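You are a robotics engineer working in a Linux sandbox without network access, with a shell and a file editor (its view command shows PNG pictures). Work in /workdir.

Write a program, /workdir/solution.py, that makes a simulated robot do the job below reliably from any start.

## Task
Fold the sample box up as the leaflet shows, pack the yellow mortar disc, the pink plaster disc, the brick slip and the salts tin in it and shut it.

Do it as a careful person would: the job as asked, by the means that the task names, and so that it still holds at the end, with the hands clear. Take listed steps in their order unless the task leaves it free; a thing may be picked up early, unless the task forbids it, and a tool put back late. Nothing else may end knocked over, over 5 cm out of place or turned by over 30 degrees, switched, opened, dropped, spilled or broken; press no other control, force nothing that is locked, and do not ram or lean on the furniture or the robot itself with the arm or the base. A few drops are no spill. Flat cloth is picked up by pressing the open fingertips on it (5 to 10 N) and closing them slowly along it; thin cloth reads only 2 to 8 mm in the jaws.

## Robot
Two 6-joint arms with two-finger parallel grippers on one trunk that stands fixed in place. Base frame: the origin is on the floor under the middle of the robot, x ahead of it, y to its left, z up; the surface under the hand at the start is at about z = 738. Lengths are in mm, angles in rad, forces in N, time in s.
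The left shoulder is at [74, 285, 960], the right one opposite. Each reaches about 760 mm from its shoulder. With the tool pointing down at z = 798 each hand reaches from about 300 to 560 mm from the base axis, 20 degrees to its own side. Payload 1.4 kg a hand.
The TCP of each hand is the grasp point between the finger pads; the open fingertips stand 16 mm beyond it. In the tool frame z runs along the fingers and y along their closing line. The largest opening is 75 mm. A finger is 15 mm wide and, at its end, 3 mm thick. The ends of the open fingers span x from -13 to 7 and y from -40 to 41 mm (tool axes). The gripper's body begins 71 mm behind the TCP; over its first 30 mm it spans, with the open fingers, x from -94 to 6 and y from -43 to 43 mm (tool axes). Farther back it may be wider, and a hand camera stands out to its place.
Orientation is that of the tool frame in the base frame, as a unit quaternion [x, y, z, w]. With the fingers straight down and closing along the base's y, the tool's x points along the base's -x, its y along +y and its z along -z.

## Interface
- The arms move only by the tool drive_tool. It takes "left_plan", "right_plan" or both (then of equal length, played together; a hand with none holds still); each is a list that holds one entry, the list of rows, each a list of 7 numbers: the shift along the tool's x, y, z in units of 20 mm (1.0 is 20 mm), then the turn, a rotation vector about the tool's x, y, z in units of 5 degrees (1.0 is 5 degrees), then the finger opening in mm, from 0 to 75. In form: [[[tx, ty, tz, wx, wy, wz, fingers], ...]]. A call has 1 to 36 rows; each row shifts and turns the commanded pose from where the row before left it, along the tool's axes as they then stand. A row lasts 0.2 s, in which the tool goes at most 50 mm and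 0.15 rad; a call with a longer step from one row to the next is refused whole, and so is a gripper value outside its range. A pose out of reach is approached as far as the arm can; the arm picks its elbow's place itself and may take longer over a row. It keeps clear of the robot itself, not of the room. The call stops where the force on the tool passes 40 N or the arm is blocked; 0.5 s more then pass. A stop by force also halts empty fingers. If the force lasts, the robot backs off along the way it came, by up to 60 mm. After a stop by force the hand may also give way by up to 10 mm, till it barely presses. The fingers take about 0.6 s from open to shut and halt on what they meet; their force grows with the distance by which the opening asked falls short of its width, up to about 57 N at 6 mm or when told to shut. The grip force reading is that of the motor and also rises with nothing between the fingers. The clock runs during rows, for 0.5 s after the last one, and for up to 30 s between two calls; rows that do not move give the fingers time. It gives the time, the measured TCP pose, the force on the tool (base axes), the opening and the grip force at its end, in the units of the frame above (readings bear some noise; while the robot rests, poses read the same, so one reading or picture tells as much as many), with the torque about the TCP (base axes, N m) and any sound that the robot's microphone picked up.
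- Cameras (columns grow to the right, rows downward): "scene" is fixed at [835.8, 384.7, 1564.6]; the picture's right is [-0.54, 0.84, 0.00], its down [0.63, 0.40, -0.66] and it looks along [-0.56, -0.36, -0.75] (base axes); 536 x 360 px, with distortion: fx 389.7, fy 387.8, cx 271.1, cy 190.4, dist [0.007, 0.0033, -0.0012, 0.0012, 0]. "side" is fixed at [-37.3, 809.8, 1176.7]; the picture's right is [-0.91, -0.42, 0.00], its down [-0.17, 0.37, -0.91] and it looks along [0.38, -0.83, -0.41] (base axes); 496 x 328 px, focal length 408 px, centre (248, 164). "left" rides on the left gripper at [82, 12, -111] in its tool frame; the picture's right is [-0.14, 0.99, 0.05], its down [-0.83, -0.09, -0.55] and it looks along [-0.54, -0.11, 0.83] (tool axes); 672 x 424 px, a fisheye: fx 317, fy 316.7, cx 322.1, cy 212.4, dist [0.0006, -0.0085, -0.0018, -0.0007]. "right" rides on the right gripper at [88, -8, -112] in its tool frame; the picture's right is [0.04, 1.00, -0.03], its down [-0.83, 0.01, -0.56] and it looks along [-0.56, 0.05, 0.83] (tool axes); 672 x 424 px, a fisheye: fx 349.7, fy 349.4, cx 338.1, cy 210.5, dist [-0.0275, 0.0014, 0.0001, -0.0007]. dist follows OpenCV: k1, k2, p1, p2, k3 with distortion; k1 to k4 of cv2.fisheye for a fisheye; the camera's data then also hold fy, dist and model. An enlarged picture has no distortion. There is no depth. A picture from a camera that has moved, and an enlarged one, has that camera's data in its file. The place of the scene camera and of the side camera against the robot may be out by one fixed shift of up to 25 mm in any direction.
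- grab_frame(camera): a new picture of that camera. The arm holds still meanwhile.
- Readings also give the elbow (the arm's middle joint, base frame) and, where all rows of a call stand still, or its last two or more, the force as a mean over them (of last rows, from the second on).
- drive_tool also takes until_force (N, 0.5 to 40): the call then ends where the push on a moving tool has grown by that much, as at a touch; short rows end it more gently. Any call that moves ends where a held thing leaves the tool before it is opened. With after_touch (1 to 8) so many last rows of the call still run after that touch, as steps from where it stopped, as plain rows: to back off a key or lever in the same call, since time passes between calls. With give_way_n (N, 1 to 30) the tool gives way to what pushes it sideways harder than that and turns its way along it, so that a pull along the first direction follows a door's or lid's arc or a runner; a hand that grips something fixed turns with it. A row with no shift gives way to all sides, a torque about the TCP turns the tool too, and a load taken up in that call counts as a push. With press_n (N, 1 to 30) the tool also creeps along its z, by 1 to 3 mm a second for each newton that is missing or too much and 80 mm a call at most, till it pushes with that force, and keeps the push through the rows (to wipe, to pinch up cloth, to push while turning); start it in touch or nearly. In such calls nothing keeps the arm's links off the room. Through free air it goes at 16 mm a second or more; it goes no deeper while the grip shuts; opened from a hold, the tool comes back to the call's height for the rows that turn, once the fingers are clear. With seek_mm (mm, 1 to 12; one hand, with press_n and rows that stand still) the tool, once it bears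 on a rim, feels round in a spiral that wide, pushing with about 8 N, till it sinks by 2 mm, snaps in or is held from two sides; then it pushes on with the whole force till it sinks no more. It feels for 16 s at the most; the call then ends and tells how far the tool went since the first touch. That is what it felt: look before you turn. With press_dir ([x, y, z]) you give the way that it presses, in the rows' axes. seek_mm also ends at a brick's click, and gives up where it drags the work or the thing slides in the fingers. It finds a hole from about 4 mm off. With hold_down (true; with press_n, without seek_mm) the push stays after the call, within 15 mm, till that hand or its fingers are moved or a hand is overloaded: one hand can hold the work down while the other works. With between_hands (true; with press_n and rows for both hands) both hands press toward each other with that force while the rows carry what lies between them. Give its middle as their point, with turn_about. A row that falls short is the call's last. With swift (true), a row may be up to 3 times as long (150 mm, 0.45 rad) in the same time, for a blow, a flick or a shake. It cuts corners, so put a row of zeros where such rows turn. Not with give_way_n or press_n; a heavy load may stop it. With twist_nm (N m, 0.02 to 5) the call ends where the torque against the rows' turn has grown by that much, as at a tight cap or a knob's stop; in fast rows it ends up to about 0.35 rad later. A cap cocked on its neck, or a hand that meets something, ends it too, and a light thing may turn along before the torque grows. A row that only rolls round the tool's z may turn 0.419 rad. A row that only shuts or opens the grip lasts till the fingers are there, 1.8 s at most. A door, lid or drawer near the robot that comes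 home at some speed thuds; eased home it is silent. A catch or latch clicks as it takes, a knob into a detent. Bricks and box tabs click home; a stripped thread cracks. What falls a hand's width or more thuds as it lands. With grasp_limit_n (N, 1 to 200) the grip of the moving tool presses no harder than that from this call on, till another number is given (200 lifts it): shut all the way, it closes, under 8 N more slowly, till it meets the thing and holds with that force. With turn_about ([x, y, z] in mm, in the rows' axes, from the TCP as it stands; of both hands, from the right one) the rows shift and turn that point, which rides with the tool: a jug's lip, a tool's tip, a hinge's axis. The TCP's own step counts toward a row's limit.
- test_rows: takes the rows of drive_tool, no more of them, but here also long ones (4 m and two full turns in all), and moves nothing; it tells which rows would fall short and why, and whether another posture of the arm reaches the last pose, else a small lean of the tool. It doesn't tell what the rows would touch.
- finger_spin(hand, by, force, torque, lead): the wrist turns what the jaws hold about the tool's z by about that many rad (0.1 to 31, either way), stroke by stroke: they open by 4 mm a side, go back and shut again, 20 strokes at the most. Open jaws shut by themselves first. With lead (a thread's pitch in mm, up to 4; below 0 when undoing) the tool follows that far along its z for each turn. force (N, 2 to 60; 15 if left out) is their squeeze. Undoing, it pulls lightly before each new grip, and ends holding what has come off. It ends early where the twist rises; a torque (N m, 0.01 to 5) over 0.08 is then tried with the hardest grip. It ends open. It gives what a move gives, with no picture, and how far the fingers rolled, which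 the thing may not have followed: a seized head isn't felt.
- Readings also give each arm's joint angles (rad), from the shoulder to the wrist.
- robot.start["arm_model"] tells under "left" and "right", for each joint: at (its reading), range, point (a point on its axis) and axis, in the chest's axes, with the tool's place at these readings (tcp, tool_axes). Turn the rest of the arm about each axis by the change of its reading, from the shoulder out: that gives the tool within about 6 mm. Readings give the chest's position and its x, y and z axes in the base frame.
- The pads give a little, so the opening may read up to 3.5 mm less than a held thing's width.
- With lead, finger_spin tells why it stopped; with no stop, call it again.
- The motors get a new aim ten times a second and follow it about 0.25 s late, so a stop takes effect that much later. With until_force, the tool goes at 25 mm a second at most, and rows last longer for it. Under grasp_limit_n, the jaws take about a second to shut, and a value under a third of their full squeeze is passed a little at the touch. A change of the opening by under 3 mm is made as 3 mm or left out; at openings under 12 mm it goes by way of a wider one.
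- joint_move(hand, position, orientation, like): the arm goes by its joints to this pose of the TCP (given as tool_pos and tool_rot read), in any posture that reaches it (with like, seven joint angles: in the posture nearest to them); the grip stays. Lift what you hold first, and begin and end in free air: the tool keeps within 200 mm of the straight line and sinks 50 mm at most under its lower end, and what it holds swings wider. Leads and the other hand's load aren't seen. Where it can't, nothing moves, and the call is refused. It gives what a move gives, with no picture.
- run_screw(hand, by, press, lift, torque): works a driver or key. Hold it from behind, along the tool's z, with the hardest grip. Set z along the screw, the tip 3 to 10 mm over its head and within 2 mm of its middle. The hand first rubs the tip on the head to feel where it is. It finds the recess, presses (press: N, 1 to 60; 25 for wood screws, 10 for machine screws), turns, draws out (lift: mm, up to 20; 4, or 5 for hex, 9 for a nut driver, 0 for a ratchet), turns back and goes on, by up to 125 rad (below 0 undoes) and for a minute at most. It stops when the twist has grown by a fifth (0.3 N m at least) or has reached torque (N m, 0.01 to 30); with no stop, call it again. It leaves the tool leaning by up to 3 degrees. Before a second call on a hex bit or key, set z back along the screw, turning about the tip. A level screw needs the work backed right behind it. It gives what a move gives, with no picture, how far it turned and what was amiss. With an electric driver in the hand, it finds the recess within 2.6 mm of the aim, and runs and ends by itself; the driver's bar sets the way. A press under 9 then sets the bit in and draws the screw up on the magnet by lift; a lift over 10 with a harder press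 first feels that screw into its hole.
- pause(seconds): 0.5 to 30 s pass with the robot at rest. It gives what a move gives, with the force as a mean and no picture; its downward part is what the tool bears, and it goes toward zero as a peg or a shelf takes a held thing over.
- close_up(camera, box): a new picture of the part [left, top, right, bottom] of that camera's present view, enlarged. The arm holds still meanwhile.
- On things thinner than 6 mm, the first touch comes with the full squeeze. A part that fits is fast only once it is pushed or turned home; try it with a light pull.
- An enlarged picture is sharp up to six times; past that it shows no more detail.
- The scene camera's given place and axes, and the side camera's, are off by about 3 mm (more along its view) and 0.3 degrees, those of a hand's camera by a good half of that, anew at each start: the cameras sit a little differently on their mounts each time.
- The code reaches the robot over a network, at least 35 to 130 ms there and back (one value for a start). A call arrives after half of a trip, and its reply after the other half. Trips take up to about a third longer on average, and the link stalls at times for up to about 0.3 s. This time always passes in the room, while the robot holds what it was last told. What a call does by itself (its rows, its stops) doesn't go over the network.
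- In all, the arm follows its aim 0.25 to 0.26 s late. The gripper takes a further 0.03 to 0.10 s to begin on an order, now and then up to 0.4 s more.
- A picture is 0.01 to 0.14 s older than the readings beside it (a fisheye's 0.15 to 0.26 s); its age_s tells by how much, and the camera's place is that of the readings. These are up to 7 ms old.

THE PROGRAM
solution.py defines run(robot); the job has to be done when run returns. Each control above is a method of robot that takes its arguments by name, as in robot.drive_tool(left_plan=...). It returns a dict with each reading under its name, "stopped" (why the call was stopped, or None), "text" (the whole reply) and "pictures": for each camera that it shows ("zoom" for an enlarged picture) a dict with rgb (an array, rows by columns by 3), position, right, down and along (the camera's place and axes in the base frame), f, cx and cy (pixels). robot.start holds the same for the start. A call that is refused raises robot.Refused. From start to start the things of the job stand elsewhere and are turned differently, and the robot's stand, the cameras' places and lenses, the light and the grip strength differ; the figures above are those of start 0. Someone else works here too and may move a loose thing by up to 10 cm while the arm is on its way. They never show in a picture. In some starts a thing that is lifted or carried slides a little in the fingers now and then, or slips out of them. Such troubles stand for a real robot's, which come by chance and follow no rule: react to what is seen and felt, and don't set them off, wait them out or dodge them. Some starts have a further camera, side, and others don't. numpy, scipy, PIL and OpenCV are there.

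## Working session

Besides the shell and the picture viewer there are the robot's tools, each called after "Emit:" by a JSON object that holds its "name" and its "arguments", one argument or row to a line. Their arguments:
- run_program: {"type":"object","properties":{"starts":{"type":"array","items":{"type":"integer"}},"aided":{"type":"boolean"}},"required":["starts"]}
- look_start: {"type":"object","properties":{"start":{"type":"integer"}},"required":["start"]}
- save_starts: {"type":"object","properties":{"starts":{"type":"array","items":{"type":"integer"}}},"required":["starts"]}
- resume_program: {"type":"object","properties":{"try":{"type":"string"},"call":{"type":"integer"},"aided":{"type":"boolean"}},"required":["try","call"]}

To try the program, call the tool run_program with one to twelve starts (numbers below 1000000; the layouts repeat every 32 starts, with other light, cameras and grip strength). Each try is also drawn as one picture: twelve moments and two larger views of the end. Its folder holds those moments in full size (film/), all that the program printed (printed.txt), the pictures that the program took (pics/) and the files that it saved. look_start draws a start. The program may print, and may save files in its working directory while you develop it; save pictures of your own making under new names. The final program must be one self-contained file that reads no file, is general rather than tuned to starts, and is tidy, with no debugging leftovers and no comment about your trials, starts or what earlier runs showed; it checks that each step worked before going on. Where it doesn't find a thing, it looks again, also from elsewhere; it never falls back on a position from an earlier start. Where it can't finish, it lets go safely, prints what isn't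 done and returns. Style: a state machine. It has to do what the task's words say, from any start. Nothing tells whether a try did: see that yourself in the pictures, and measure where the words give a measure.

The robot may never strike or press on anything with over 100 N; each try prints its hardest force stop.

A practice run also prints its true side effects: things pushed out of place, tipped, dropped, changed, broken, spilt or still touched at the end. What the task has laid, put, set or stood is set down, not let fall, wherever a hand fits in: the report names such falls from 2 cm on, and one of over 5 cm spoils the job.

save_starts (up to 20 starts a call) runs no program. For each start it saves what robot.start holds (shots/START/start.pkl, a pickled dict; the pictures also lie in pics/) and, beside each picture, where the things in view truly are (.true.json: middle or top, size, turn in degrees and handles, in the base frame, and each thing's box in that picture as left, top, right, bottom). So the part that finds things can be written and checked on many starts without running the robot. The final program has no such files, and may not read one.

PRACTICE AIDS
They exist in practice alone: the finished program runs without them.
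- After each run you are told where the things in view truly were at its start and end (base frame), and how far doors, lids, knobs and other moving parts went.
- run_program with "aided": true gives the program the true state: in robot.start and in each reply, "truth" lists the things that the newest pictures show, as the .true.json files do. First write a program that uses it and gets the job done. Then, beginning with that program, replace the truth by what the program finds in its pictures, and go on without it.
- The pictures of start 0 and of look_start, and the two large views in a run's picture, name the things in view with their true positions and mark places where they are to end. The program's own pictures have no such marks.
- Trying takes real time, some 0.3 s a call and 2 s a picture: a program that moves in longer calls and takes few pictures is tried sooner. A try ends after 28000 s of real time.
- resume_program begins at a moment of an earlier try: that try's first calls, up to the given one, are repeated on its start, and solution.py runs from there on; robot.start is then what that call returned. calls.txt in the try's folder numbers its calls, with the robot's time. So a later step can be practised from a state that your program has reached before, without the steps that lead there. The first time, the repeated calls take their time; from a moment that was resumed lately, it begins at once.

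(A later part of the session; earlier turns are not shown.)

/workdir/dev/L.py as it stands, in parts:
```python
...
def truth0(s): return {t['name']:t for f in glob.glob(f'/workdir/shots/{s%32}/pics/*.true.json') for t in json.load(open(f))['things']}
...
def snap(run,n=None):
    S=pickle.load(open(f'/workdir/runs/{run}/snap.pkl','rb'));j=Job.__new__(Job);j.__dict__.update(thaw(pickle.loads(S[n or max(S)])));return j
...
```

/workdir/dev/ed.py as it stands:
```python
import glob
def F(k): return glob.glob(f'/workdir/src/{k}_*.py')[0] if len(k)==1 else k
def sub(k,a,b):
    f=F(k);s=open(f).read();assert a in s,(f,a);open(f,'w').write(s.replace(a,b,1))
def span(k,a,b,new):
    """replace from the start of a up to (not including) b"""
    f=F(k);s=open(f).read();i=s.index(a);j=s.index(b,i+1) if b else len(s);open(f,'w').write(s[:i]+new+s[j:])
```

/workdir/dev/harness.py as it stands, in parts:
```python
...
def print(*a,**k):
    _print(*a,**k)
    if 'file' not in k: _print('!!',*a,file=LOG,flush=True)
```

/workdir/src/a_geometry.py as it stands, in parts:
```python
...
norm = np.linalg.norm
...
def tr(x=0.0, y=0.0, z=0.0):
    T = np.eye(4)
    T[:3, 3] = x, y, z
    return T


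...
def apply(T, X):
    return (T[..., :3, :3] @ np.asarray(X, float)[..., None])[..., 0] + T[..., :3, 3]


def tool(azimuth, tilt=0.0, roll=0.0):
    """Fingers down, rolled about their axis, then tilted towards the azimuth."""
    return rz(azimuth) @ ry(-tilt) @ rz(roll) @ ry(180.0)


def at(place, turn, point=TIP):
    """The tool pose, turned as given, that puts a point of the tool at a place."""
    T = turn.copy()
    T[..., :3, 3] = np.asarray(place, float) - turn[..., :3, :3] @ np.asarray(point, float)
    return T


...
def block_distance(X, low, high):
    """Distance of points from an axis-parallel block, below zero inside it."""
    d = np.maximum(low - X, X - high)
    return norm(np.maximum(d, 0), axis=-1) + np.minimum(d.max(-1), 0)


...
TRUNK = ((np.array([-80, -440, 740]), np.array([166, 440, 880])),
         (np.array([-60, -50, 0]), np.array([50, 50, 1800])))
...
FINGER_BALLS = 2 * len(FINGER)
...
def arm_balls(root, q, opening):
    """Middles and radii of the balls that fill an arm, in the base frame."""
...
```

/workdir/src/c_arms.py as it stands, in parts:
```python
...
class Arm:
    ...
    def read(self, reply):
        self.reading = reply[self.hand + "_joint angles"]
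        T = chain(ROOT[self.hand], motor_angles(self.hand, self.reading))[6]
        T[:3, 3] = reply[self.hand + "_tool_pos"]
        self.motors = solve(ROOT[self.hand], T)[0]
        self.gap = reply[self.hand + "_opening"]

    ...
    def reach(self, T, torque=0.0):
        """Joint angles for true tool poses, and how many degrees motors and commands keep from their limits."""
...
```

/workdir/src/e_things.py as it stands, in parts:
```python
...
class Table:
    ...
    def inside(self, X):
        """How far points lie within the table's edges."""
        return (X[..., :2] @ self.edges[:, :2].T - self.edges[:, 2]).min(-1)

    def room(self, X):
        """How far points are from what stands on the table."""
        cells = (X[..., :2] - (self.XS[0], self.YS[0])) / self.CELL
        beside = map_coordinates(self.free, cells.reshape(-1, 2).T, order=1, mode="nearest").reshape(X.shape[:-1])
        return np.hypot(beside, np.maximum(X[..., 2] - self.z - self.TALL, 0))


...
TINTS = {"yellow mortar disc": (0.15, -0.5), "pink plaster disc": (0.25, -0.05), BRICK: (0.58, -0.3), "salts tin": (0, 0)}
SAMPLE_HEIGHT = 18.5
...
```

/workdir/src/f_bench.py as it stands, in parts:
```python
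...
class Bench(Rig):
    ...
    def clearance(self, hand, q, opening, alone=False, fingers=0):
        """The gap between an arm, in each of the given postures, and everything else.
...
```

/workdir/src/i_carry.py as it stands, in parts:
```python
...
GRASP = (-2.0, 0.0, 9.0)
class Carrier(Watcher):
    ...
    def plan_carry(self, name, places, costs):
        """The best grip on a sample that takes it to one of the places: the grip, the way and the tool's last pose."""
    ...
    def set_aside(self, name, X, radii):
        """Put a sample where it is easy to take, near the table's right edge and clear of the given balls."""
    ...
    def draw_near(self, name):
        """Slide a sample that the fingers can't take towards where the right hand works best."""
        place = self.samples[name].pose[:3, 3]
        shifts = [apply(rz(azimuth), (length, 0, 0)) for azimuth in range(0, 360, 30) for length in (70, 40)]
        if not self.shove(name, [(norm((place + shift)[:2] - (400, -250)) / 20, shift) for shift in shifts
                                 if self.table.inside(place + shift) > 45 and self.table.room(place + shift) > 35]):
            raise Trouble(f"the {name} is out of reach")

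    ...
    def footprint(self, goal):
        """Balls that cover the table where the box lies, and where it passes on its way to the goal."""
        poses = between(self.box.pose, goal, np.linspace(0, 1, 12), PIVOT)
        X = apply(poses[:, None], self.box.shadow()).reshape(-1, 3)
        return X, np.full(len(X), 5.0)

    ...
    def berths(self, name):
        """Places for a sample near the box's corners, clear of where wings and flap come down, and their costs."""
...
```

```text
truly, at the end (base frame, mm): sample box middle [497.0, -63.0, 746.0], turned -1.0 degrees; yellow mortar disc middle [542.0, -13.0, 756.0], turned 154.0 degrees; sample box inside top [497.0, -61.0, 747.0], turned -1.0 degrees; pink plaster disc middle [549.0, -98.0, 756.0], turned -42.0 degrees; brick slip middle [450.0, -81.0, 756.0], turned 89.0 degrees; salts tin middle [446.0, -14.0, 756.0], turned -171.0 degrees; sample box wall top middle [496.0, -143.0, 803.0], turned to 80.6 degrees (shut 90.0, open 0.0); sample box front wall middle [496.0, -147.0, 774.0], turned to 89.6 degrees (shut 90.0, open 0.0); sample box inner wall middle [496.0, -140.0, 776.0], turned to 98.6 degrees (shut 90.0, open 0.0); sample box left side middle [400.0, -62.0, 774.0], turned to 90.0 degrees (shut 90.0, open 0.0); sample box lid flap middle [496.0, -135.0, 773.0], turned to 86.0 degrees (shut 90.0, open 0.0); sample box left lid wing middle [408.0, -58.0, 778.0], turned to 100.2 degrees (shut 90.0, open 0.0); sample box lid middle [497.0, -56.0, 800.0], turned to 93.9 degrees (shut 90.0, open 0.0); sample box left back ear middle [430.0, 18.0, 774.0], turned to 90.0 degrees (shut 90.0, open 0.0); sample box back wall middle [498.0, 22.0, 774.0], turned to 88.0 degrees (shut 90.0, open 0.0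); sample box right lid wing middle [587.0, -60.0, 778.0], turned to 99.2 degrees (shut 90.0, open 0.0)
truly, parts that move: sample box left lid wing turns from 90 (shut) to 0 (open) degrees: 0 at the start, 0 to 168.3 on the way, 100.2 at the end; sample box left back ear turns from 90 (shut) to 0 (open) degrees: 0 at the start, -74.6 to 172 on the way, 90 at the end; sample box lid turns from 90 (shut) to 0 (open) degrees: 0 at the start, -1.3 to 93.9 on the way, 93.9 at the end; sample box left side turns from 90 (shut) to 0 (open) degrees: 0 at the start, 0 to 159.8 on the way, 90 at the end; sample box back wall turns from 90 (shut) to 0 (open) degrees: -0 at the start, -0.2 to 90.6 on the way, 88 at the end; sample box lid flap turns from 90 (shut) to 0 (open) degrees: -0 at the start, -0 to 120 on the way, 86 at the end; sample box left front ear turns from 90 (shut) to 0 (open) degrees: -0 at the start, -67.8 to 172 on the way, 89.6 at the end; sample box right lid wing turns from 90 (shut) to 0 (open) degrees: 0 at the start, 0 to 166.7 on the way, 99.2 at the end
While folding the sides: stopped in row 7 (left hand): the force on the tool passed its limit at 40 N (the readings are from after the stop); the commanded pose is now the measured one
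635 done real=1379 {'ng the sideR': 2, 'packing': 5}

start 52: the program ran to its end; ended at 1190 s after 611 calls; force stops 0; side effects: none; picture: runs/086_start52/film.png
truly, at the start (base frame, mm): sample box middle [443.0, 61.0, 740.0], turned 7.0 degrees; yellow mortar disc middle [240.0, -47.0, 747.0], turned 73.0 degrees; sample box inside top [443.0, 62.0, 741.0], turned 7.0 degrees; pink plaster disc middle [504.0, -267.0, 747.0], turned 70.0 degrees; brick slip middle [308.0, -179.0, 747.0], turned 107.0 degrees; salts tin middle [200.0, -149.0, 748.0], turned -157.0 degrees; sample box left side middle [316.0, 45.0, 740.0], turned to 0.0 degrees (shut 90.0, open 0.0); sample box left front ear middle [330.0, -72.0, 740.0], turned to -0.0 degrees (shut 90.0, open 0.0); sample box left back ear middle [302.0, 160.0, 740.0], turned to 0.0 degrees (shut 90.0, open 0.0); sample box front wall middle [457.0, -54.0, 740.0], turned to -0.0 degrees (shut 90.0, open 0.0); sample box inner wall middle [463.0, -109.0, 740.0], turned to 0.0 degrees (shut 90.0, open 0.0); sample box back wall middle [430.0, 175.0, 740.0], turned to -0.0 degrees (shut 90.0, open 0.0); sample box wall top middle [460.0, -82.0, 740.0], turned to -0.0 degrees (shut 90.0, open 0.0); sample box left lid wing middle [299.0, 274.0, 740.0], turned to 0.0 degrees (shut 90.0, open 0.0); sample box lid middle [417.0, 285.0, 740.0], turned to 0.0 degrees (shut 90.0, open 0.0); sample box right side middle [571.0, 76.0, 740.0], turned to 0.0 degrees (shut 90.0, open 0.0)
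truly, at the end (base frame, mm): sample box middle [444.0, -79.0, 740.0], turned -1.0 degrees; yellow mortar disc middle [389.0, -29.0, 750.0], turned 57.0 degrees; sample box inside top [444.0, -77.0, 741.0], turned -1.0 degrees; pink plaster disc middle [495.0, -123.0, 750.0], turned 95.0 degrees; brick slip middle [493.0, -45.0, 750.0], turned 89.0 degrees; salts tin middle [200.0, -149.0, 748.0], turned -157.0 degrees; sample box wall top middle [442.0, -167.0, 789.0], turned to 79.8 degrees (shut 90.0, open 0.0); sample box left lid wing middle [352.0, 151.0, 764.0], turned to 100.5 degrees (shut 90.0, open 0.0); sample box inner wall middle [442.0, -163.0, 766.0], turned to 99.3 degrees (shut 90.0, open 0.0); sample box left side middle [340.0, -77.0, 764.0], turned to 91.2 degrees (shut 90.0, open 0.0); sample box front wall middle [442.0, -170.0, 764.0], turned to 89.5 degrees (shut 90.0, open 0.0); sample box left back ear middle [369.0, 7.0, 763.0], turned to 95.9 degrees (shut 90.0, open 0.0); sample box lid middle [448.0, 147.0, 746.0], turned to -1.7 degrees (shut 90.0, open 0.0); sample box back wall middle [446.0, 37.0, 741.0], turned to 3.6 degrees (shut 90.0, open 0.0); sample box lid flap middle [450.0, 242.0, 766.0], turned to 59.2 degrees (shut 90.0, open 0.0); sample box right lid wing middle [544.0, 147.0, 764.0], turned to 102.7 degrees (shut 90.0, open 0.0)
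truly, parts that move: sample box left side turns from 90 (shut) to 0 (open) degrees: 0 at the start, 0 to 160.5 on the way, 91.2 at the end; sample box left front ear turns from 90 (shut) to 0 (open) degrees: -0 at the start, -78 to 172 on the way, 89.6 at the end; sample box left back ear turns from 90 (shut) to 0 (open) degrees: 0 at the start, -78 to 172 on the way, 95.9 at the end; sample box front wall turns from 90 (shut) to 0 (open) degrees: -0 at the start, -0.1 to 90.8 on the way, 89.5 at the end; sample box inner wall turns from 90 (shut) to 0 (open) degrees: 0 at the start, 0 to 111.2 on the way, 99.3 at the end; sample box back wall turns from 90 (shut) to 0 (open) degrees: -0 at the start, -0.2 to 75.2 on the way, 3.6 at the end; sample box wall top turns from 90 (shut) to 0 (open) degrees: -0 at the start, -0.9 to 98.7 on the way, 79.8 at the end; sample box left lid wing turns from 90 (shut) to 0 (open) degrees: 0 at the start, 0 to 168.6 on the way, 100.5 at the end
While packing the samples: stopped in row 7 (right hand): the held thing left the tool; the commanded pose is now the measured one
While packing the samples: the salts tin is out of reach
While packing the samples: the salts tin is out of reach
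While packing the samples: the salts tin is out of reach
While packing the samples: the salts tin is out of reach
While packing the samples: the salts tin is out of reach
While packing the samples: the salts tin is out of reach
While packing the samples: the salts tin is out of reach
While packing the samples: the salts tin is out of reach
While packing the samples: the salts tin is out of reach
611 check real=1151 {'packing': 13, 'recovering': 10, 'e brick slip': 3}

start 61: the program ran to its end; ended at 1230 s after 617 calls; force stops 0; side effects: none; picture: runs/086_start61/film.png
truly, at the start (base frame, mm): sample box middle [419.0, 216.0, 740.0], turned -15.0 degrees; yellow mortar disc middle [539.0, -47.0, 748.0], turned -170.0 degrees; sample box inside top [420.0, 218.0, 742.0], turned -15.0 degrees; pink plaster disc middle [609.0, 36.0, 748.0], turned 161.0 degrees; brick slip middle [379.0, -100.0, 747.0], turned 4.0 degrees; salts tin middle [577.0, -208.0, 748.0], turned -33.0 degrees; sample box left side middle [291.0, 251.0, 740.0], turned to 0.0 degrees (shut 90.0, open 0.0); sample box left front ear middle [261.0, 138.0, 740.0], turned to -0.0 degrees (shut 90.0, open 0.0); sample box left back ear middle [322.0, 361.0, 740.0], turned to 0.0 degrees (shut 90.0, open 0.0); sample box front wall middle [389.0, 106.0, 740.0], turned to -0.0 degrees (shut 90.0, open 0.0); sample box inner wall middle [373.0, 49.0, 740.0], turned to -0.0 degrees (shut 90.0, open 0.0); sample box wall top middle [381.0, 77.0, 740.0], turned to -0.0 degrees (shut 90.0, open 0.0); sample box back wall middle [450.0, 327.0, 740.0], turned to -0.0 degrees (shut 90.0, open 0.0); sample box right side middle [547.0, 181.0, 740.0], turned to 0.0 degrees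 (shut 90.0, open 0.0); sample box left lid wing middle [362.0, 468.0, 740.0], turned to 0.0 degrees (shut 90.0, open 0.0); sample box right front ear middle [516.0, 68.0, 740.0], turned to -0.0 degrees (shut 90.0, open 0.0)
truly, at the end (base frame, mm): sample box middle [471.0, -33.0, 740.0], turned 10.0 degrees; yellow mortar disc middle [422.0, -79.0, 751.0], turned -160.0 degrees; sample box inside top [471.0, -31.0, 742.0], turned 10.0 degrees; pink plaster disc middle [534.0, -60.0, 751.0], turned 175.0 degrees; brick slip middle [413.0, -9.0, 750.0], turned -80.0 degrees; sample box wall top middle [486.0, -117.0, 793.0], turned to 80.8 degrees (shut 90.0, open 0.0); sample box left side middle [367.0, -50.0, 766.0], turned to 91.0 degrees (shut 90.0, open 0.0); sample box front wall middle [486.0, -120.0, 766.0], turned to 89.5 degrees (shut 90.0, open 0.0); sample box left lid wing middle [374.0, -45.0, 769.0], turned to 100.5 degrees (shut 90.0, open 0.0); sample box inner wall middle [485.0, -113.0, 768.0], turned to 98.3 degrees (shut 90.0, open 0.0); sample box left back ear middle [381.0, 39.0, 766.0], turned to 89.5 degrees (shut 90.0, open 0.0); sample box lid flap middle [484.0, -109.0, 764.0], turned to 85.3 degrees (shut 90.0, open 0.0); sample box back wall middle [456.0, 56.0, 766.0], turned to 87.8 degrees (shut 90.0, open 0.0); sample box lid middle [470.0, -26.0, 789.0], turned to 94.5 degrees (shut 90.0, open 0.0); sample box right back ear middle [533.0, 64.0, 765.0], turned to 89.5 degrees (shut 90.0, open 0.0)
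truly, parts that move: sample box left side turns from 90 (shut) to 0 (open) degrees: 0 at the start, 0 to 158.8 on the way, 91 at the end; sample box left front ear turns from 90 (shut) to 0 (open) degrees: -0 at the start, -72.3 to 172 on the way, 89.6 at the end; sample box left back ear turns from 90 (shut) to 0 (open) degrees: 0 at the start, -66.8 to 172 on the way, 89.5 at the end; sample box front wall turns from 90 (shut) to 0 (open) degrees: -0 at the start, -0.1 to 90.7 on the way, 89.5 at the end; sample box inner wall turns from 90 (shut) to 0 (open) degrees: -0 at the start, -0 to 110.3 on the way, 98.3 at the end; sample box wall top turns from 90 (shut) to 0 (open) degrees: -0 at the start, -1.3 to 98.3 on the way, 80.8 at the end; sample box back wall turns from 90 (shut) to 0 (open) degrees: -0 at the start, -0.2 to 90.6 on the way, 87.8 at the end; sample box right side turns from 90 (shut) to 0 (open) degrees: 0 at the start, 0 to 160.5 on the way, 91.4 at the end
617 done real=1259 {'packing': 5}

start 32: the program ran to its end; ended at 1282 s after 604 calls; force stops 0; side effects: none; picture: runs/086_start32/film.png
truly, at the start (base frame, mm): sample box middle [411.0, 42.0, 740.0], turned 15.0 degrees; yellow mortar disc middle [455.0, -254.0, 747.0], turned 60.0 degrees; sample box inside top [411.0, 44.0, 741.0], turned 15.0 degrees; pink plaster disc middle [247.0, -174.0, 747.0], turned -177.0 degrees; brick slip middle [371.0, -262.0, 747.0], turned 89.0 degrees; salts tin middle [307.0, -386.0, 748.0], turned 97.0 degrees; sample box left side middle [290.0, 10.0, 740.0], turned to 0.0 degrees (shut 90.0, open 0.0); sample box left back ear middle [261.0, 122.0, 740.0], turned to 0.0 degrees (shut 90.0, open 0.0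); sample box left front ear middle [319.0, -101.0, 740.0], turned to -0.0 degrees (shut 90.0, open 0.0); sample box back wall middle [381.0, 156.0, 740.0], turned to -0.0 degrees (shut 90.0, open 0.0); sample box inner wall middle [457.0, -132.0, 740.0], turned to -0.0 degrees (shut 90.0, open 0.0); sample box wall top middle [449.0, -102.0, 740.0], turned to -0.0 degrees (shut 90.0, open 0.0); sample box front wall middle [441.0, -72.0, 740.0], turned to -0.0 degrees (shut 90.0, open 0.0); sample box left lid wing middle [241.0, 239.0, 740.0], turned to 0.0 degrees (shut 90.0, open 0.0); sample box lid middle [353.0, 264.0, 740.0], turned to 0.0 degrees (shut 90.0, open 0.0); sample box right side middle [533.0, 74.0, 740.0], turned to 0.0 degrees (shut 90.0, open 0.0)
truly, at the end (base frame, mm): sample box middle [462.0, -165.0, 740.0], turned 8.0 degrees; yellow mortar disc middle [404.0, -122.0, 750.0], turned 100.0 degrees; pink plaster disc middle [516.0, -196.0, 750.0], turned 177.0 degrees; salts tin middle [421.0, -209.0, 751.0], turned 122.0 degrees; sample box left side middle [367.0, -179.0, 768.0], turned to 90.8 degrees (shut 90.0, open 0.0); sample box left lid wing middle [373.0, -174.0, 770.0], turned to 98.0 degrees (shut 90.0, open 0.0); sample box wall top middle [475.0, -250.0, 796.0], turned to 80.4 degrees (shut 90.0, open 0.0); sample box inner wall middle [475.0, -247.0, 769.0], turned to 98.8 degrees (shut 90.0, open 0.0); sample box front wall middle [476.0, -254.0, 768.0], turned to 89.6 degrees (shut 90.0, open 0.0); sample box lid flap middle [474.0, -242.0, 766.0], turned to 85.5 degrees (shut 90.0, open 0.0); sample box lid middle [461.0, -158.0, 792.0], turned to 94.3 degrees (shut 90.0, open 0.0); sample box left back ear middle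 [383.0, -90.0, 767.0], turned to 89.5 degrees (shut 90.0, open 0.0); sample box back wall middle [449.0, -76.0, 768.0], turned to 87.9 degrees (shut 90.0, open 0.0); sample box right lid wing middle [550.0, -148.0, 770.0], turned to 99.0 degrees (shut 90.0, open 0.0); sample box right side middle [558.0, -151.0, 768.0], turned to 91.1 degrees (shut 90.0, open 0.0); sample box right back ear middle [516.0, -70.0, 767.0], turned to 89.5 degrees (shut 90.0, open 0.0)
truly, parts that move: sample box left side turns from 90 (shut) to 0 (open) degrees: 0 at the start, 0 to 159 on the way, 90.8 at the end; sample box left back ear turns from 90 (shut) to 0 (open) degrees: 0 at the start, -72.2 to 159.9 on the way, 89.5 at the end; sample box left front ear turns from 90 (shut) to 0 (open) degrees: -0 at the start, -66.2 to 171.8 on the way, 89.6 at the end; sample box back wall turns from 90 (shut) to 0 (open) degrees: -0 at the start, -0.3 to 90.5 on the way, 87.9 at the end; sample box inner wall turns from 90 (shut) to 0 (open) degrees: -0 at the start, -0 to 112 on the way, 98.8 at the end; sample box wall top turns from 90 (shut) to 0 (open) degrees: -0 at the start, -0.8 to 97.8 on the way, 80.4 at the end; sample box front wall turns from 90 (shut) to 0 (open) degrees: -0 at the start, -0.1 to 90.7 on the way, 89.6 at the end; sample box left lid wing turns from 90 (shut) to 0 (open) degrees: 0 at the start, 0 to 164.9 on the way, 98 at the end
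604 done real=1312 {'cing the box': 2, 'packing': 5}

start 33: the program ran to its end; ended at 1244 s after 591 calls; force stops 0; side effects: none; picture: runs/086_start33/film.png
truly, at the start (base frame, mm): sample box middle [336.0, 193.0, 741.0], turned 17.0 degrees; yellow mortar disc middle [358.0, -335.0, 749.0], turned 167.0 degrees; sample box inside top [336.0, 194.0, 743.0], turned 17.0 degrees; pink plaster disc middle [448.0, -155.0, 749.0], turned -20.0 degrees; brick slip middle [455.0, 5.0, 752.0], turned 9.0 degrees; salts tin middle [271.0, -141.0, 750.0], turned -53.0 degrees; sample box inner wall middle [390.0, 18.0, 741.0], turned to -0.0 degrees (shut 90.0, open 0.0); sample box left side middle [225.0, 158.0, 742.0], turned to -0.0 degrees (shut 90.0, open 0.0); sample box front wall middle [372.0, 76.0, 741.0], turned to -0.0 degrees (shut 90.0, open 0.0); sample box left front ear middle [260.0, 46.0, 742.0], turned to -0.0 degrees (shut 90.0, open 0.0); sample box wall top middle [381.0, 47.0, 741.0], turned to -0.0 degrees (shut 90.0, open 0.0); sample box back wall middle [300.0, 309.0, 741.0], turned to 0.0 degrees (shut 90.0, open 0.0); sample box left back ear middle [190.0, 273.0, 742.0], turned to -0.0 degrees (shut 90.0, open 0.0); sample box right side middle [447.0, 227.0, 741.0], turned to 0.0 degrees (shut 90.0, open 0.0); sample box right front ear middle [482.0, 114.0, 741.0], turned to 0.0 degrees (shut 90.0, open 0.0); sample box right back ear middle [412.0, 341.0, 741.0], turned to 0.0 degrees (shut 90.0, open 0.0)
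truly, at the end (base frame, mm): sample box middle [488.0, -176.0, 741.0], turned 10.0 degrees; pink plaster disc middle [531.0, -213.0, 752.0], turned -25.0 degrees; brick slip middle [511.0, -126.0, 752.0], turned -80.0 degrees; salts tin middle [456.0, -228.0, 753.0], turned -88.0 degrees; sample box left side middle [401.0, -191.0, 769.0], turned to 90.0 degrees (shut 90.0, open 0.0); sample box left lid wing middle [408.0, -186.0, 772.0], turned to 98.9 degrees (shut 90.0, open 0.0); sample box wall top middle [504.0, -265.0, 797.0], turned to 80.2 degrees (shut 90.0, open 0.0); sample box lid middle [487.0, -169.0, 793.0], turned to 94.2 degrees (shut 90.0, open 0.0); sample box inner wall middle [503.0, -261.0, 770.0], turned to 99.0 degrees (shut 90.0, open 0.0); sample box front wall middle [505.0, -268.0, 769.0], turned to 89.6 degrees (shut 90.0, open 0.0); sample box lid flap middle [503.0, -257.0, 767.0], turned to 85.6 degrees (shut 90.0, open 0.0); sample box left back ear middle [414.0, -97.0, 769.0], turned to 89.9 degrees (shut 90.0, open 0.0); sample box back wall middle [471.0, -82.0, 769.0], turned to 87.9 degrees (shut 90.0, open 0.0); sample box right lid wing middle [565.0, -157.0, 772.0], turned to 102.3 degrees (shut 90.0, open 0.0); sample box right side middle [574.0, -160.0, 769.0], turned to 91.4 degrees (shut 90.0, open 0.0); leaflet middle [634.0, 353.0, 873.0], turned -89.0 degrees
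truly, parts that move: sample box inner wall turns from 90 (shut) to 0 (open) degrees: -0 at the start, -0 to 110 on the way, 99 at the end; sample box left side turns from 90 (shut) to 0 (open) degrees: -0 at the start, -0 to 152.6 on the way, 90 at the end; sample box front wall turns from 90 (shut) to 0 (open) degrees: -0 at the start, -0.1 to 90.6 on the way, 89.6 at the end; sample box left front ear turns from 90 (shut) to 0 (open) degrees: -0 at the start, -43.3 to 172 on the way, 89.6 at the end; sample box wall top turns from 90 (shut) to 0 (open) degrees: -0 at the start, -0.1 to 98 on the way, 80.2 at the end; sample box back wall turns from 90 (shut) to 0 (open) degrees: 0 at the start, -0.3 to 90.6 on the way, 87.9 at the end; sample box left back ear turns from 90 (shut) to 0 (open) degrees: -0 at the start, -51.3 to 172 on the way, 89.9 at the end; sample box right side turns from 90 (shut) to 0 (open) degrees: 0 at the start, 0 to 161.4 on the way, 91.4 at the end
591 done real=1398 {'packing': 5}
```

```bash
cd /workdir; cat src/i_carry.py
```

```text
# --------------------------------------------------------------------------
# Moving the samples
# --------------------------------------------------------------------------

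Grip = namedtuple("Grip", "worth hand pose opening")
GRASP = (-2.0, 0.0, 9.0)


class Carrier(Watcher):
    """Takes the samples from place to place."""

    def grips(self, name):
        """The ways to take a sample by its sides, the best first."""
        sample = self.samples[name]
        if sample.radius:
            sides = [(azimuth, 2 * sample.radius) for azimuth in range(-180, 180, 15)]
        else:
            sides = [(yaw_of(sample.pose) + 90 * k, 2 * sample.half[1 - k % 2]) for k in range(4)]
        grips = []
        for tilt in (-20, -10, 0, 10, 20, 30, 38, 46):
            height = 3.5 + 7 * np.cos(np.radians(tilt)) + 9 * np.sin(np.radians(abs(tilt)))
            for azimuth, width in sides:
                pose = at(apply(sample.pose, (0, 0, height - SAMPLE_HEIGHT)), tool(azimuth, tilt), GRASP)
                opening = min(75, width + 18)
                for hand, arm in self.arms.items():
                    q, margin = arm.reach(np.array([pose, tr(0, 0, 45) @ pose]))
                    if margin.min() > 0 and opening > width + 7:
                        worth = min(margin.min(), self.clearance(hand, q, opening, alone=True, fingers=6).min(), AMPLE)
                        if worth > 0:
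                            grips.append(Grip(worth - abs(tilt) / 20 - 2 * (width > 58) - self.whim(), hand, pose, opening))
        return sorted(grips, key=lambda grip: -grip.worth)

    def carrying_way(self, sample, grip, goal):
        """Tool poses that take a sample from its grip to the goal, no higher than is needed; None if there are none."""
        arm = self.arms[grip.hand]
        change = inv(grip.pose) @ goal
        count = int(max(norm(change[:3, 3]) / 12, norm(turn_of(change)) / 5)) + 2
        level = between(grip.pose, goal, np.linspace(0, 1, count), GRASP)
        heights = np.array([20, 42, self.box.H + 26])
        poses = np.array([tr(0, 0, z) @ level for z in heights])
        q, margin = arm.reach(poses)
        rim = apply(poses[:, :, None] @ inv(grip.pose), sample.foot())
        free = ((self.clearance(grip.hand, q, grip.opening - 14, alone=True) > 3) & (margin > 0)
                & (self.distance(rim).min(-1) > np.minimum(16, 3 * np.minimum(range(count), range(count)[::-1]) - 2)))
        steps = np.pad(free.argmax(0), 2, mode="edge")
        steps = np.max([steps[k:k + count] for k in range(5)], 0)
        return poses[steps, range(count)] if free[steps, range(count)].all() else None

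    def plan_carry(self, name, places, costs):
        """The best grip on a sample that takes it to one of the places: the grip, the way and the tool's last pose."""
        sample, options = self.samples[name], []
        grips = self.grips(name)
        with self.without(name):
            for grip in grips:
                goals = places @ inv(sample.pose) @ grip.pose
                arm = self.arms[grip.hand]
                q, margin = arm.reach(goals)
                worth = np.where(margin > 1, np.minimum(margin, AMPLE), -99) - costs - abs(q[:, 5] - arm.reach(grip.pose)[0][5]) / 200
                best = np.argsort(-worth)[:min(50, (margin > 1).sum())]
                gaps = self.clearance(grip.hand, q[best], grip.opening - 8, alone=True, fingers=6)
                worth = np.where(gaps > 0, grip.worth + worth[best] + np.minimum(gaps, AMPLE), -99)
                options += [(worth[k], grip, goals[best[k]]) for k in np.argsort(-worth)[:3] if gaps[k] > 0]
            for _, grip, goal in sorted(options, key=lambda option: -option[0])[:80]:
                way = self.carrying_way(sample, grip, goal)
                if way is not None:
                    return grip, way, goal
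        return None

    def carry(self, name, places, costs):
        """Set a sample down at one of the places. Tells whether the hands found a way to do that.

        A last look comes before the grip. Where that view is too flat to show the sample, one from above stands in for it.
        """
        confirmed = False
        for _ in range(4):
            plan = self.plan_carry(name, places, costs)
            if not plan:
                return False
            grip, way, goal = plan
            self.make_way(grip.hand, way)
            self.travel(grip.hand, tr(0, 0, 45) @ grip.pose, 75)
            before = self.samples[name]
            seen = self.samples_in(self.look([grip.hand]), [name], before.pose[:3, 3], 25).get(name, confirmed and before)
            if not seen:
                self.seek(name)
                confirmed = norm(self.samples[name].pose[:3, 3] - before.pose[:3, 3]) < 10
                continue
            self.samples[name] = seen
            turn = wrap(yaw_of(seen.pose) - yaw_of(before.pose), 180)
            if norm(seen.pose[:3, 3] - before.pose[:3, 3]) < 4 and abs(turn) < 7:
                self.transfer(name, grip, way, goal)
                return True
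        raise Trouble(f"the {name} doesn't keep its place")

    def transfer(self, name, grip, way, goal):
        hand, arm, sample, to_box = grip.hand, self.arms[grip.hand], self.samples[name], inv(self.box.pose)
        self.move({hand: [Way(to_box @ tr(0, 0, z) @ grip.pose, grip.opening) for z in (22, 0)]}, step=10, hold=1)
        self.move({hand: [Way(to_box @ grip.pose, 0)]}, hold=4, grasp_limit_n=18)
        if arm.gap < 32:
            raise Trouble(f"the fingers missed the {name}")
        try:
            self.move({hand: [Way(to_box @ T, 0) for T in way]}, step=14, point=GRASP)
            self.move({hand: [Way(to_box @ tr(0, 0, 26) @ goal, 0)]}, step=10)
            lag = np.clip(apply(to_box @ goal, TIP) - self.where(hand), -6, 6)
            goal = self.box.pose @ tr(*lag[:2]) @ to_box @ goal
            self.move({hand: [Way(to_box @ goal, 0), Way(to_box @ goal, 0, down(2))]}, step=8, hold=1)
        finally:
            pose = arm.pose() @ inv(grip.pose) @ sample.pose
            self.samples[name] = sample._replace(pose=tr(*pose[:2, 3], sample.pose[2, 3]) @ rz(yaw_of(pose)))
        if arm.gap < 32:
            raise Trouble(f"the {name} slipped out of the fingers")
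        self.move({hand: [Way(to_box @ goal, min(75, arm.gap + 11))]}, hold=2, grasp_limit_n=200)
        self.rise(hand)

    def set_aside(self, name, X, radii):
        """Put a sample where it is easy to take, near the table's right edge and clear of the given balls."""
        sample = self.samples[name]
        spots = level_grid(np.arange(180, 640, 25), np.arange(-700, 300, 25), sample.pose[2, 3]).reshape(-1, 3)
        spots = spots[(self.table.inside(spots) > 55) & (self.table.room(spots) > 80)]
        gaps = [other.distance(spots) - 60 for key, other in self.samples.items() if key != name]
        distance, k = KDTree(X).query(spots, 4)
        spots = spots[np.min(gaps + [(distance - radii[k]).min(1) - 60], 0) > 0]
        costs = ((spots[:, :2] @ self.table.edges[1, :2] - self.table.edges[1, 2]) / 40
                 + abs(norm(spots[:, :2] - ROOT["right"][:2, 3], axis=1) - 350) / 100
                 + norm(spots - sample.pose[:3, 3], axis=1) / 300)
        turns = range(-90, 91, 30)
        places = np.array([tr(*spot) @ rz(yaw_of(sample.pose) + turn) for spot in spots for turn in turns])
        return self.carry(name, places, np.repeat(costs, len(turns)))

    def shove(self, name, shifts):
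        """Slide a sample with a fingertip on its top, by one of the shifts, each given with its cost. Tells whether it can."""
        sample, options = self.samples[name], []
        top = sample.pose[:3, 3]
        for (hand, arm), (cost, shift), tilt, roll in product(self.arms.items(), shifts, range(0, 66, 8), (0, 90, -90)):
            out = top - arm.root[:3, 3]
            start = at(top + 8 * shift / norm(shift), tool(np.degrees(np.arctan2(out[1], out[0])), tilt, roll))
            poses = np.array([tr(0, 0, 35) @ start, start, tr(*shift) @ start, tr(*shift + (0, 0, 35)) @ start])
            q, margin = arm.reach(poses)
            if margin.min() > 0:
                with self.without(name):
                    gap = min(self.clearance(hand, q, 0.0, alone=True).min(), self.distance(sample.foot() + shift + (0, 0, 9)).min() - 6)
                if gap > 0:
                    options.append((min(margin.min(), 3 * gap, AMPLE) - cost - tilt / 50, hand, poses, shift))
        if not options:
            return False
        _, hand, poses, shift = max(options, key=lambda option: option[0])
        self.make_way(hand, poses)
        self.travel(hand, poses[0], 0)
        _, start, end, above = inv(self.box.pose) @ poses
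        pull = down(5) + 2.5 * (shift / norm(shift)) @ self.box.pose[:3, :3]
        self.move({hand: [Way(start, 0), Way(start, 0, down(5)), Way(start, 0, pull), Way(end, 0, pull), Way(end), Way(above)]}, step=8)
        self.seek(name)
        return True

    def draw_near(self, name):
        """Slide a sample that the fingers can't take towards where the right hand works best."""
        place = self.samples[name].pose[:3, 3]
        shifts = [apply(rz(azimuth), (length, 0, 0)) for azimuth in range(0, 360, 30) for length in (70, 40)]
        if not self.shove(name, [(norm((place + shift)[:2] - (400, -250)) / 20, shift) for shift in shifts
                                 if self.table.inside(place + shift) > 45 and self.table.room(place + shift) > 35]):
            raise Trouble(f"the {name} is out of reach")

    def misplacement(self, name):
        """The shift that takes a packed sample clear of where wings and flap come down."""
        box = self.box
        foot = apply(inv(box.pose), self.samples[name].foot())[:, :2]
        shift = np.maximum((18 - box.a, 18 - box.b) - foot.min(0), 0) + np.minimum((box.a - 18, box.b + 9) - foot.max(0), 0)
        return box.pose[:3, :2] @ (shift + 6 * np.sign(shift))

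    def footprint(self, goal):
        """Balls that cover the table where the box lies, and where it passes on its way to the goal."""
        poses = between(self.box.pose, goal, np.linspace(0, 1, 12), PIVOT)
        X = apply(poses[:, None], self.box.shadow()).reshape(-1, 3)
        return X, np.full(len(X), 5.0)

    def make_room(self, *sweeps):
        """Set aside the samples that lie in the sweeps. Tells whether there were any."""
        X, radii = (np.concatenate(part) for part in zip(*sweeps))
        names = [name for name, sample in self.samples.items()
                 if not self.is_packed(name) and (sample.distance(X) - radii).min() < 8]
        if names and not any([self.set_aside(name, X, radii) for name in names]):
            self.draw_near(names[0])
        return bool(names)

    def berths(self, name):
        """Places for a sample near the box's corners, clear of where wings and flap come down, and their costs."""
        box, sample, places, costs = self.box, self.samples[name], [], []
        for yaw in range(0, 360, 15 if sample.radius else 90):
            reach = sample.radius + (sample.half if yaw % 180 == 0 else sample.half[::-1])
            for sx, sy, ix, iy in product((-1, 1), (-1, 1), (-3, 0, 6), (0, 6)):
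                middle = np.array([sx, sy]) * ((box.a - 24 - ix, box.b - 20 - iy) - reach) + (0, 5)
                place = box.pose @ tr(*middle, HALF + SAMPLE_HEIGHT) @ rz(yaw)
                foot = sample._replace(pose=place).foot()
                gap = min([other.distance(foot).min() for key, other in self.samples.items() if key != name], default=99)
                if gap > 2:
                    places.append(place)
                    costs.append(max(ix / 8, -ix) + iy / 8 - 0.3 * (sx + sy) + max(0, 8 - gap) / 3 + (reach[1] > reach[0]))
        return np.array(places), np.array(costs)
```

```bash
cd /workdir; awk '/=== pack/{c++} c>=1' runs/086_start52/log.txt | grep -E "samples|!!|===|shove|transfer\+7|set_down" | head -40 | cut -c1-190; grep -n "TRUNK" src/*.py
```

```text
448 === pack t=925 real=930
452 samples brick None/[ 434. -473.]
455 samples brick [ 435. -471.]/[ 434. -473.]
459 samples brick [ 435. -474.]/[ 434. -473.]
463  transfer+7 r[50 42 28] e[-1  1 -5] o49 
472 samples brick [490. -39.]/[489. -38.]
472 === pack t=971 real=966
476 samples yello [ 285. -425.]/[ 282. -426.]
480 samples yello [ 285. -425.]/[ 282. -426.]
484  transfer+7 r[-56  52  29] e[ 1  0 -3] o48 
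493 samples yello [386. -24.]/[385. -23.] brick [490. -40.]/[489. -38.]
493 === pack t=1012 real=1000
497 samples pink  [ 503. -261.]/[ 502. -260.]
500  transfer+7 r[  64 -153   66] e[0 0 0] o28 
!! While packing the samples: stopped in row 7 (right hand): the held thing left the tool; the commanded pose is now the measured one
500 === recover t=1029 real=1012
511 samples yello [386. -24.]/[385. -23.] brick [490. -40.]/[489. -38.]
511 === pack t=1044 real=1022
515 samples pink  [ 497. -242.]/[ 496. -237.]
519 samples pink  [ 497. -237.]/[ 496. -237.]
523 samples pink  [ 497. -238.]/[ 496. -237.]
526  transfer+7 r[ 53 -41  82] e[-3  1 -4] o49 
535 samples yello [387. -23.]/[385. -23.] pink  [ 496. -116.]/[ 492. -116.] brick [491. -39.]/[489. -38.]
535 === pack t=1083 real=1053
!! While packing the samples: the salts tin is out of reach
535 === recover t=1083 real=1056
544 samples yello [387. -23.]/[385. -23.] pink  [ 494. -116.]/[ 492. -116.] brick [491. -39.]/[489. -38.]
544 === pack t=1096 real=1064
!! While packing the samples: the salts tin is out of reach
544 === recover t=1096 real=1066
553 samples yello [386. -24.]/[385. -23.] pink  [ 494. -115.]/[ 492. -116.] brick [490. -38.]/[489. -38.]
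553 === pack t=1108 real=1075
!! While packing the samples: the salts tin is out of reach
553 === recover t=1108 real=1076
562 samples yello [387. -24.]/[385. -23.] pink  [ 495. -116.]/[ 492. -116.] brick [499. -50.]/[489. -38.]
562 === pack t=1120 real=1084
!! While packing the samples: the salts tin is out of reach
562 === recover t=1120 real=1087
571 samples yello [387. -24.]/[385. -23.] pink  [ 494. -116.]/[ 492. -116.] brick [499. -51.]/[489. -38.]
571 === pack t=1132 real=1096
src/a_geometry.py:119:TRUNK = ((np.array([-80, -440, 740]), np.array([166, 440, 880])),
src/f_bench.py:29:        gap = np.minimum(*(block_distance(X, low, high) for low, high in TRUNK)) - trunk_margin
```

```bash
cd /workdir; sed -n 100,208p src/a_geometry.py; cat > /tmp/g1.py <<'E'
exec(open('/workdir/dev/L.py').read())
j=snap('086_start52',535);j.setbacks=0;n='salts tin';s=j.samples[n];print(s.pose[:3,3],s.radius,j.table.inside(s.pose[:3,3]),j.table.room(s.pose[:3,3]))
R=[]
for tilt in (-40,-30,-20,-10,0,10,20,30,38,46):
    height = 3.5 + 7 * np.cos(np.radians(tilt)) + 9 * np.sin(np.radians(abs(tilt)))
    for az in range(-180,180,15):
        pose = at(apply(s.pose, (0, 0, height - SAMPLE_HEIGHT)), tool(az, tilt), GRASP)
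        for h,arm in j.arms.items():
            q,m=arm.reach(np.array([pose, tr(0, 0, 45) @ pose]))
            if m.min()>0:
                X,r=arm_balls(arm.root,q,2*s.radius+18)
                d=np.minimum(*(block_distance(X, low, high) for low, high in TRUNK))-r
                R.append((round(j.clearance(h,q,2*s.radius+18,alone=True,fingers=6).min(),1),h,tilt,az,round(m.min()),round(d.min()),d.min(0).argmin(),round((j.table.room(X)-r).min())))
for r in sorted(R)[::-1][:14]: print(*r)
print(FINGER_BALLS,len(r))
E
python3 /tmp/g1.py
```

```text
    return at((1 - t) * apply(A, point) + t * apply(B, point), T, point)


def block_distance(X, low, high):
    """Distance of points from an axis-parallel block, below zero inside it."""
    d = np.maximum(low - X, X - high)
    return norm(np.maximum(d, 0), axis=-1) + np.minimum(d.max(-1), 0)


# --------------------------------------------------------------------------
# The arms' build
# --------------------------------------------------------------------------

ROOT = {"left": tr(60, 300, 960), "right": tr(60, -300, 960)}
LOW = np.array([-147.8, -88.0, -88.0, -88.0, -88.0, -118.0])
HIGH = np.array([147.8, 118.0, 85.0, 88.0, 88.0, 118.0])
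AXES = (2, 1, 1, 1, 2, 0)
MASSES = ((1, (0, 0, 190), 1.3), (2, (150, 0, 50), 1.0), (3, (60, 0, 30), 0.45),
          (4, (30, 0, 0), 0.4), (6, (-44, 0, -90), 0.6), (6, (70, 0, -115), 0.12))
TRUNK = ((np.array([-80, -440, 740]), np.array([166, 440, 880])),
         (np.array([-60, -50, 0]), np.array([50, 50, 1800])))


def motor_angles(hand, reading):
    """The six joints that move, from the seven that are read."""
    s = 1 if hand == "right" else -1
    q = np.degrees(reading)
    return np.array([s * q[0], q[1], q[3] - 90, q[4], s * (90 - q[5]), s * q[6]])


def chain(root, q):
    """The frames of the six links and of the tool."""
    q = np.moveaxis(q, -1, 0)
    F = [root @ rz(q[0])]
    for step in (tr(20) @ ry(q[1]), tr(0, 0, 264) @ ry(q[2]), tr(245, 0, 60) @ ry(q[3]),
                 tr(74) @ rz(q[4]), rx(q[5]), tr(166.3, 0, -44) @ ry(90.0)):
        F.append(F[-1] @ step)
    return F


def solve(root, T):
    """Joint angles for tool poses, and how many degrees they keep from the limits."""
    T = inv(root) @ T
    w = apply(T, (-44, 0, -166.3))
    a1 = np.arctan2(w[..., 1], w[..., 0])
    M = rz(-np.degrees(a1)) @ T @ ry(-90.0)
    a5 = np.arcsin(np.clip(M[..., 1, 0], -1, 1))
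    a6 = np.arctan2(-M[..., 1, 2], M[..., 1, 1])
    pitch = (np.arctan2(-M[..., 2, 0], M[..., 0, 0]) + 2) % (2 * np.pi) - 2
    r = np.hypot(w[..., 0], w[..., 1]) - 20 - 74 * np.cos(pitch)
    z = w[..., 2] + 74 * np.sin(pitch)
    upper, fore, d = 264.0, np.hypot(245, 60), np.hypot(r, z)
    bend = np.arccos(np.clip((d * d - upper ** 2 - fore ** 2) / (2 * upper * fore), -1, 1))
    a2 = np.arctan2(r, z) - np.arctan2(fore * np.sin(bend), upper + fore * np.cos(bend))
    a3 = bend - np.arctan2(245, 60)
    q = np.degrees(np.stack([a1, a2, a3, pitch - a2 - a3, a5, a6], -1))
    return q, np.minimum(spare(q), 0.4 * (upper + fore - d))


def spare(q):
    return np.minimum(q - LOW, HIGH - q).min(-1)


def levers(F, X):
    """Joint torques (N m) for each newton along x, y and z at the point X."""
    return np.stack([np.cross(F[j][..., :3, k], X - F[j][..., :3, 3]) for j, k in enumerate(AXES)], -2) / 1000


def weight_torques(F):
    """The torques with which the joints hold the arm up."""
    return sum(9.81 * mass * levers(F, apply(F[link], middle))[..., 2] * (np.arange(6) <= link)
               for link, middle, mass in MASSES)


FINGER = np.array([(x, r - 1, z, r) for z, r, xs in (
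    (12, 4, (3, -5)), (0, 4, (3, -6, -16)), (-14, 6, (1, -12, -26)), (-29, 8, (-1, -19, -37)),
    (-45, 10, (-3, -27, -52)), (-64, 13, (-6, -31, -56, -81))) for x in xs], float)
PALM = np.array([(x, y, -86, 18) for x in (-77, -44, -11) for y in (-28, 0, 28)]
                + [(-44, 0, z, 32) for z in (-112, -140, -166)]
                + [(x, 0, -122, 11) for x in (0, 20, 40, 60)] + [(92, 0, -122, 26)], float)
LIMBS = ((3, (70, 0, 62), 40), (3, (37, 0, 10), 36), (3, (0, 0, 0), 42), (2, (200, 0, 60), 36),
         (2, (150, 0, 60), 36), (2, (100, 0, 58), 38), (2, (50, 0, 45), 42), (2, (0, 0, 0), 48),
         (1, (0, 0, 200), 44), (1, (0, 0, 135), 44))
FINGER_BALLS = 2 * len(FINGER)


def hand_balls(opening):
    """Balls (x, y, z, radius) that fill a hand, in its tool frame; the fingers come first."""
    finger = FINGER + np.multiply.outer(opening, (0, 0.5, 0, 0))[..., None, :]
    palm = np.broadcast_to(PALM, finger.shape[:-2] + PALM.shape)
    return np.concatenate([finger, finger * (1, -1, 1, 1), palm], -2)


def arm_balls(root, q, opening):
    """Middles and radii of the balls that fill an arm, in the base frame."""
    F = chain(root, q)
    balls = hand_balls(opening)
    middles = [apply(F[6][..., None, :, :], balls[..., :3])]
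    middles += [apply(F[link], middle)[..., None, :] for link, middle, _ in LIMBS]
    return np.concatenate(middles, -2), np.r_[hand_balls(0.0)[:, 3], [r for _, _, r in LIMBS]]


def ball_gap(one, other):
    """The narrowest gap between two sets of balls."""
    (X, r), (Y, s) = one, other
    square = (X * X).sum(-1)[..., :, None] + (Y * Y).sum(-1)[..., None, :] - 2 * X @ np.swapaxes(Y, -1, -2)
    return (np.sqrt(np.maximum(square, 0)) - r[:, None] - s).min((-1, -2))


[ 197.2 -145.6  758.1] 22.5 53.47427750345739 477.7317810058594
1.6 right -30 15 27 12 52 267
1.6 right -30 -15 35 12 52 265
1.6 left -30 15 16 12 52 285
1.4 right -30 0 30 11 52 259
0.3 right -40 0 22 21 0 242
-2.9 right -40 15 17 13 0 250
-2.9 right -40 -15 28 13 18 248
-2.9 left -40 15 12 13 0 264
-5.0 right -40 30 14 5 0 264
-5.0 right -40 -30 35 5 18 265
-5.0 left -40 30 26 5 0 273
-5.1 right -30 30 24 5 0 278
-5.1 right -30 -30 42 5 18 278
-5.1 left -30 30 26 5 0 295
36 8
```

View /workdir/runs/086_start52/film.png

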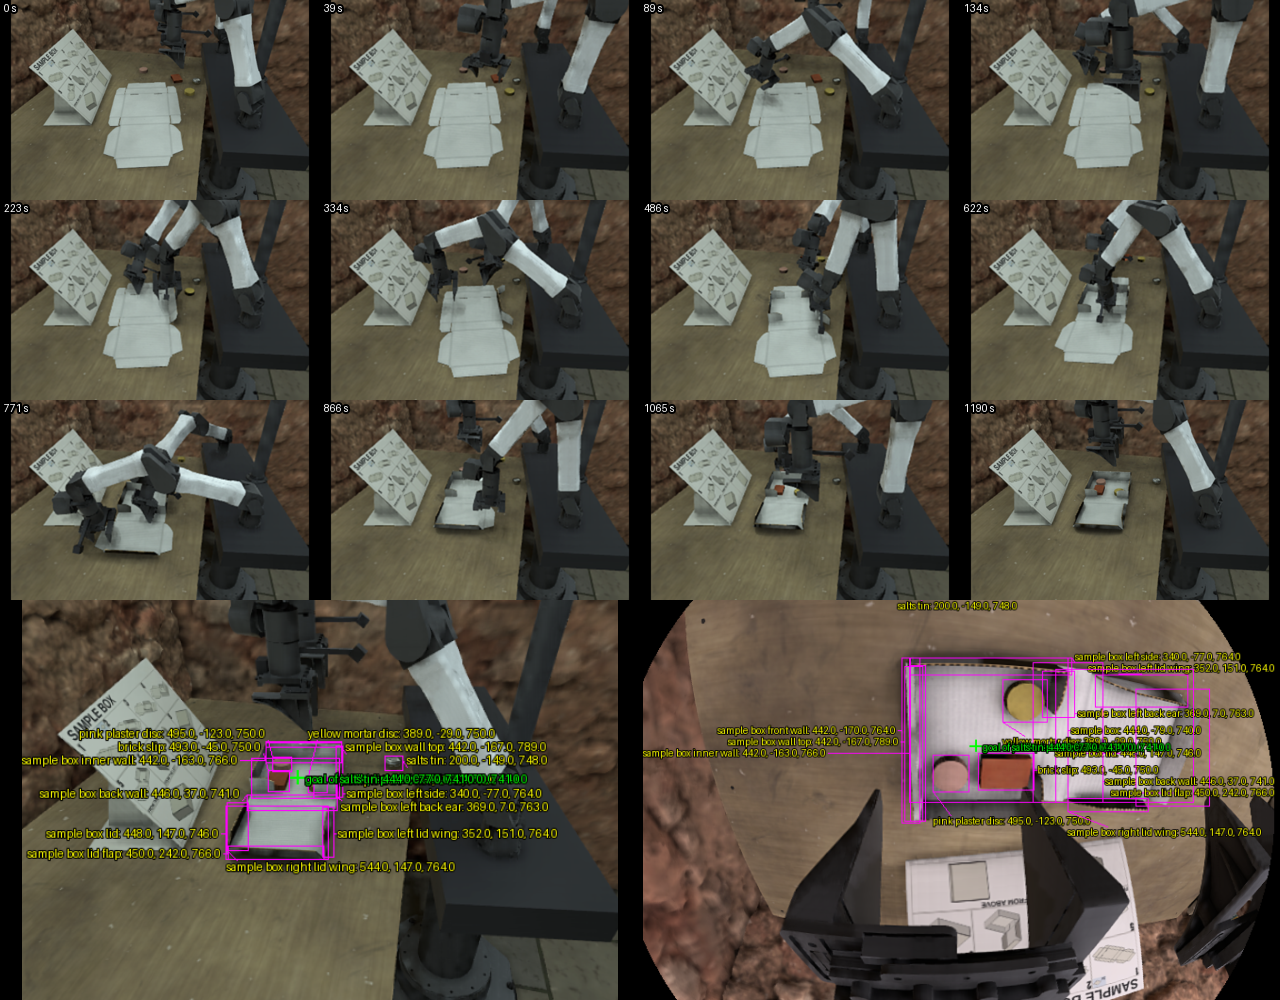

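```bash
cd /workdir; python3 - <<'E'
exec(open('/workdir/dev/ed.py').read())
sub('i','for tilt in (-20, -10, 0, 10, 20, 30, 38, 46):','for tilt in (-38, -33, -27, -20, -10, 0, 10, 20, 30, 38, 46):')
sub('i','''        for (hand, arm), (cost, shift), tilt, roll in product(self.arms.items(), shifts, range(0, 66, 8), (0, 90, -90)):
            out = top - arm.root[:3, 3]
            start = at(top + 8 * shift / norm(shift), tool(np.degrees(np.arctan2(out[1], out[0])), tilt, roll))
''','''        for (hand, arm), (cost, shift), tilt, roll in product(self.arms.items(), shifts, range(-40, 66, 8), (0, 90, -90)):
            out = top - arm.root[:3, 3]
            start = at(top + 8 * shift / norm(shift), tool(np.degrees(np.arctan2(out[1], out[0])) * (tilt >= 0), tilt, roll))
''')
sub('i','- cost - tilt / 50, hand','- cost - abs(tilt) / 50, hand')
E
cat > /tmp/g2.py <<'E'
exec(open('/workdir/dev/L.py').read())
j=snap('086_start52',535);j.setbacks=0;n='salts tin';s=j.samples[n]
class Stop(Exception): pass
def stop(*a): raise Stop
j.make_way=stop
for x in (170,180,190,200,215):
    row=[]
    for y in (-450,-380,-300,-220,-149,-50,60):
        j.samples[n]=s._replace(pose=tr(x,y,s.pose[2,3]))
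        if j.plan_carry(n,*j.berths(n)): row.append('carry');continue
        try: j.set_aside(n,*j.footprint(j.box.pose))
        except Stop: row.append('aside');continue
        try: j.draw_near(n)
        except Stop: row.append('shove')
        except Trouble: row.append('-')
    print(x,*row,flush=True)
print(j.table.edges)
for k in range(32):
    T=truth0(k);print(k,[(n[:3],*np.round(T[n]['centre'][:2]).astype(int).tolist()) for n in TINTS if n in T and T[n]['centre'][0]<250],end=' ')
E
time python3 /tmp/g2.py
```

```text
170 aside - - - - - -
180 aside shove shove shove shove shove shove
190 aside aside aside aside aside carry carry
200 carry aside aside aside aside carry carry
215 carry carry carry carry carry carry carry
[[   1.    -0.1  160. ]
 [   0.1    1.  -465. ]]
0 [('pin', 247, -174)] 1 [] 2 [] 3 [] 4 [] 5 [] 6 [] 7 [] 8 [] 9 [] 10 [] 11 [] 12 [] 13 [] 14 [] 15 [('sal', 240, -91)] 16 [] 17 [] 18 [] 19 [] 20 [('yel', 240, -47), ('sal', 200, -149)] 21 [] 22 [] 23 [('yel', 220, -47)] 24 [] 25 [] 26 [] 27 [] 28 [] 29 [] 30 [] 31 [] 
real	0m33.977s
user	0m33.784s
sys	0m0.081s
```

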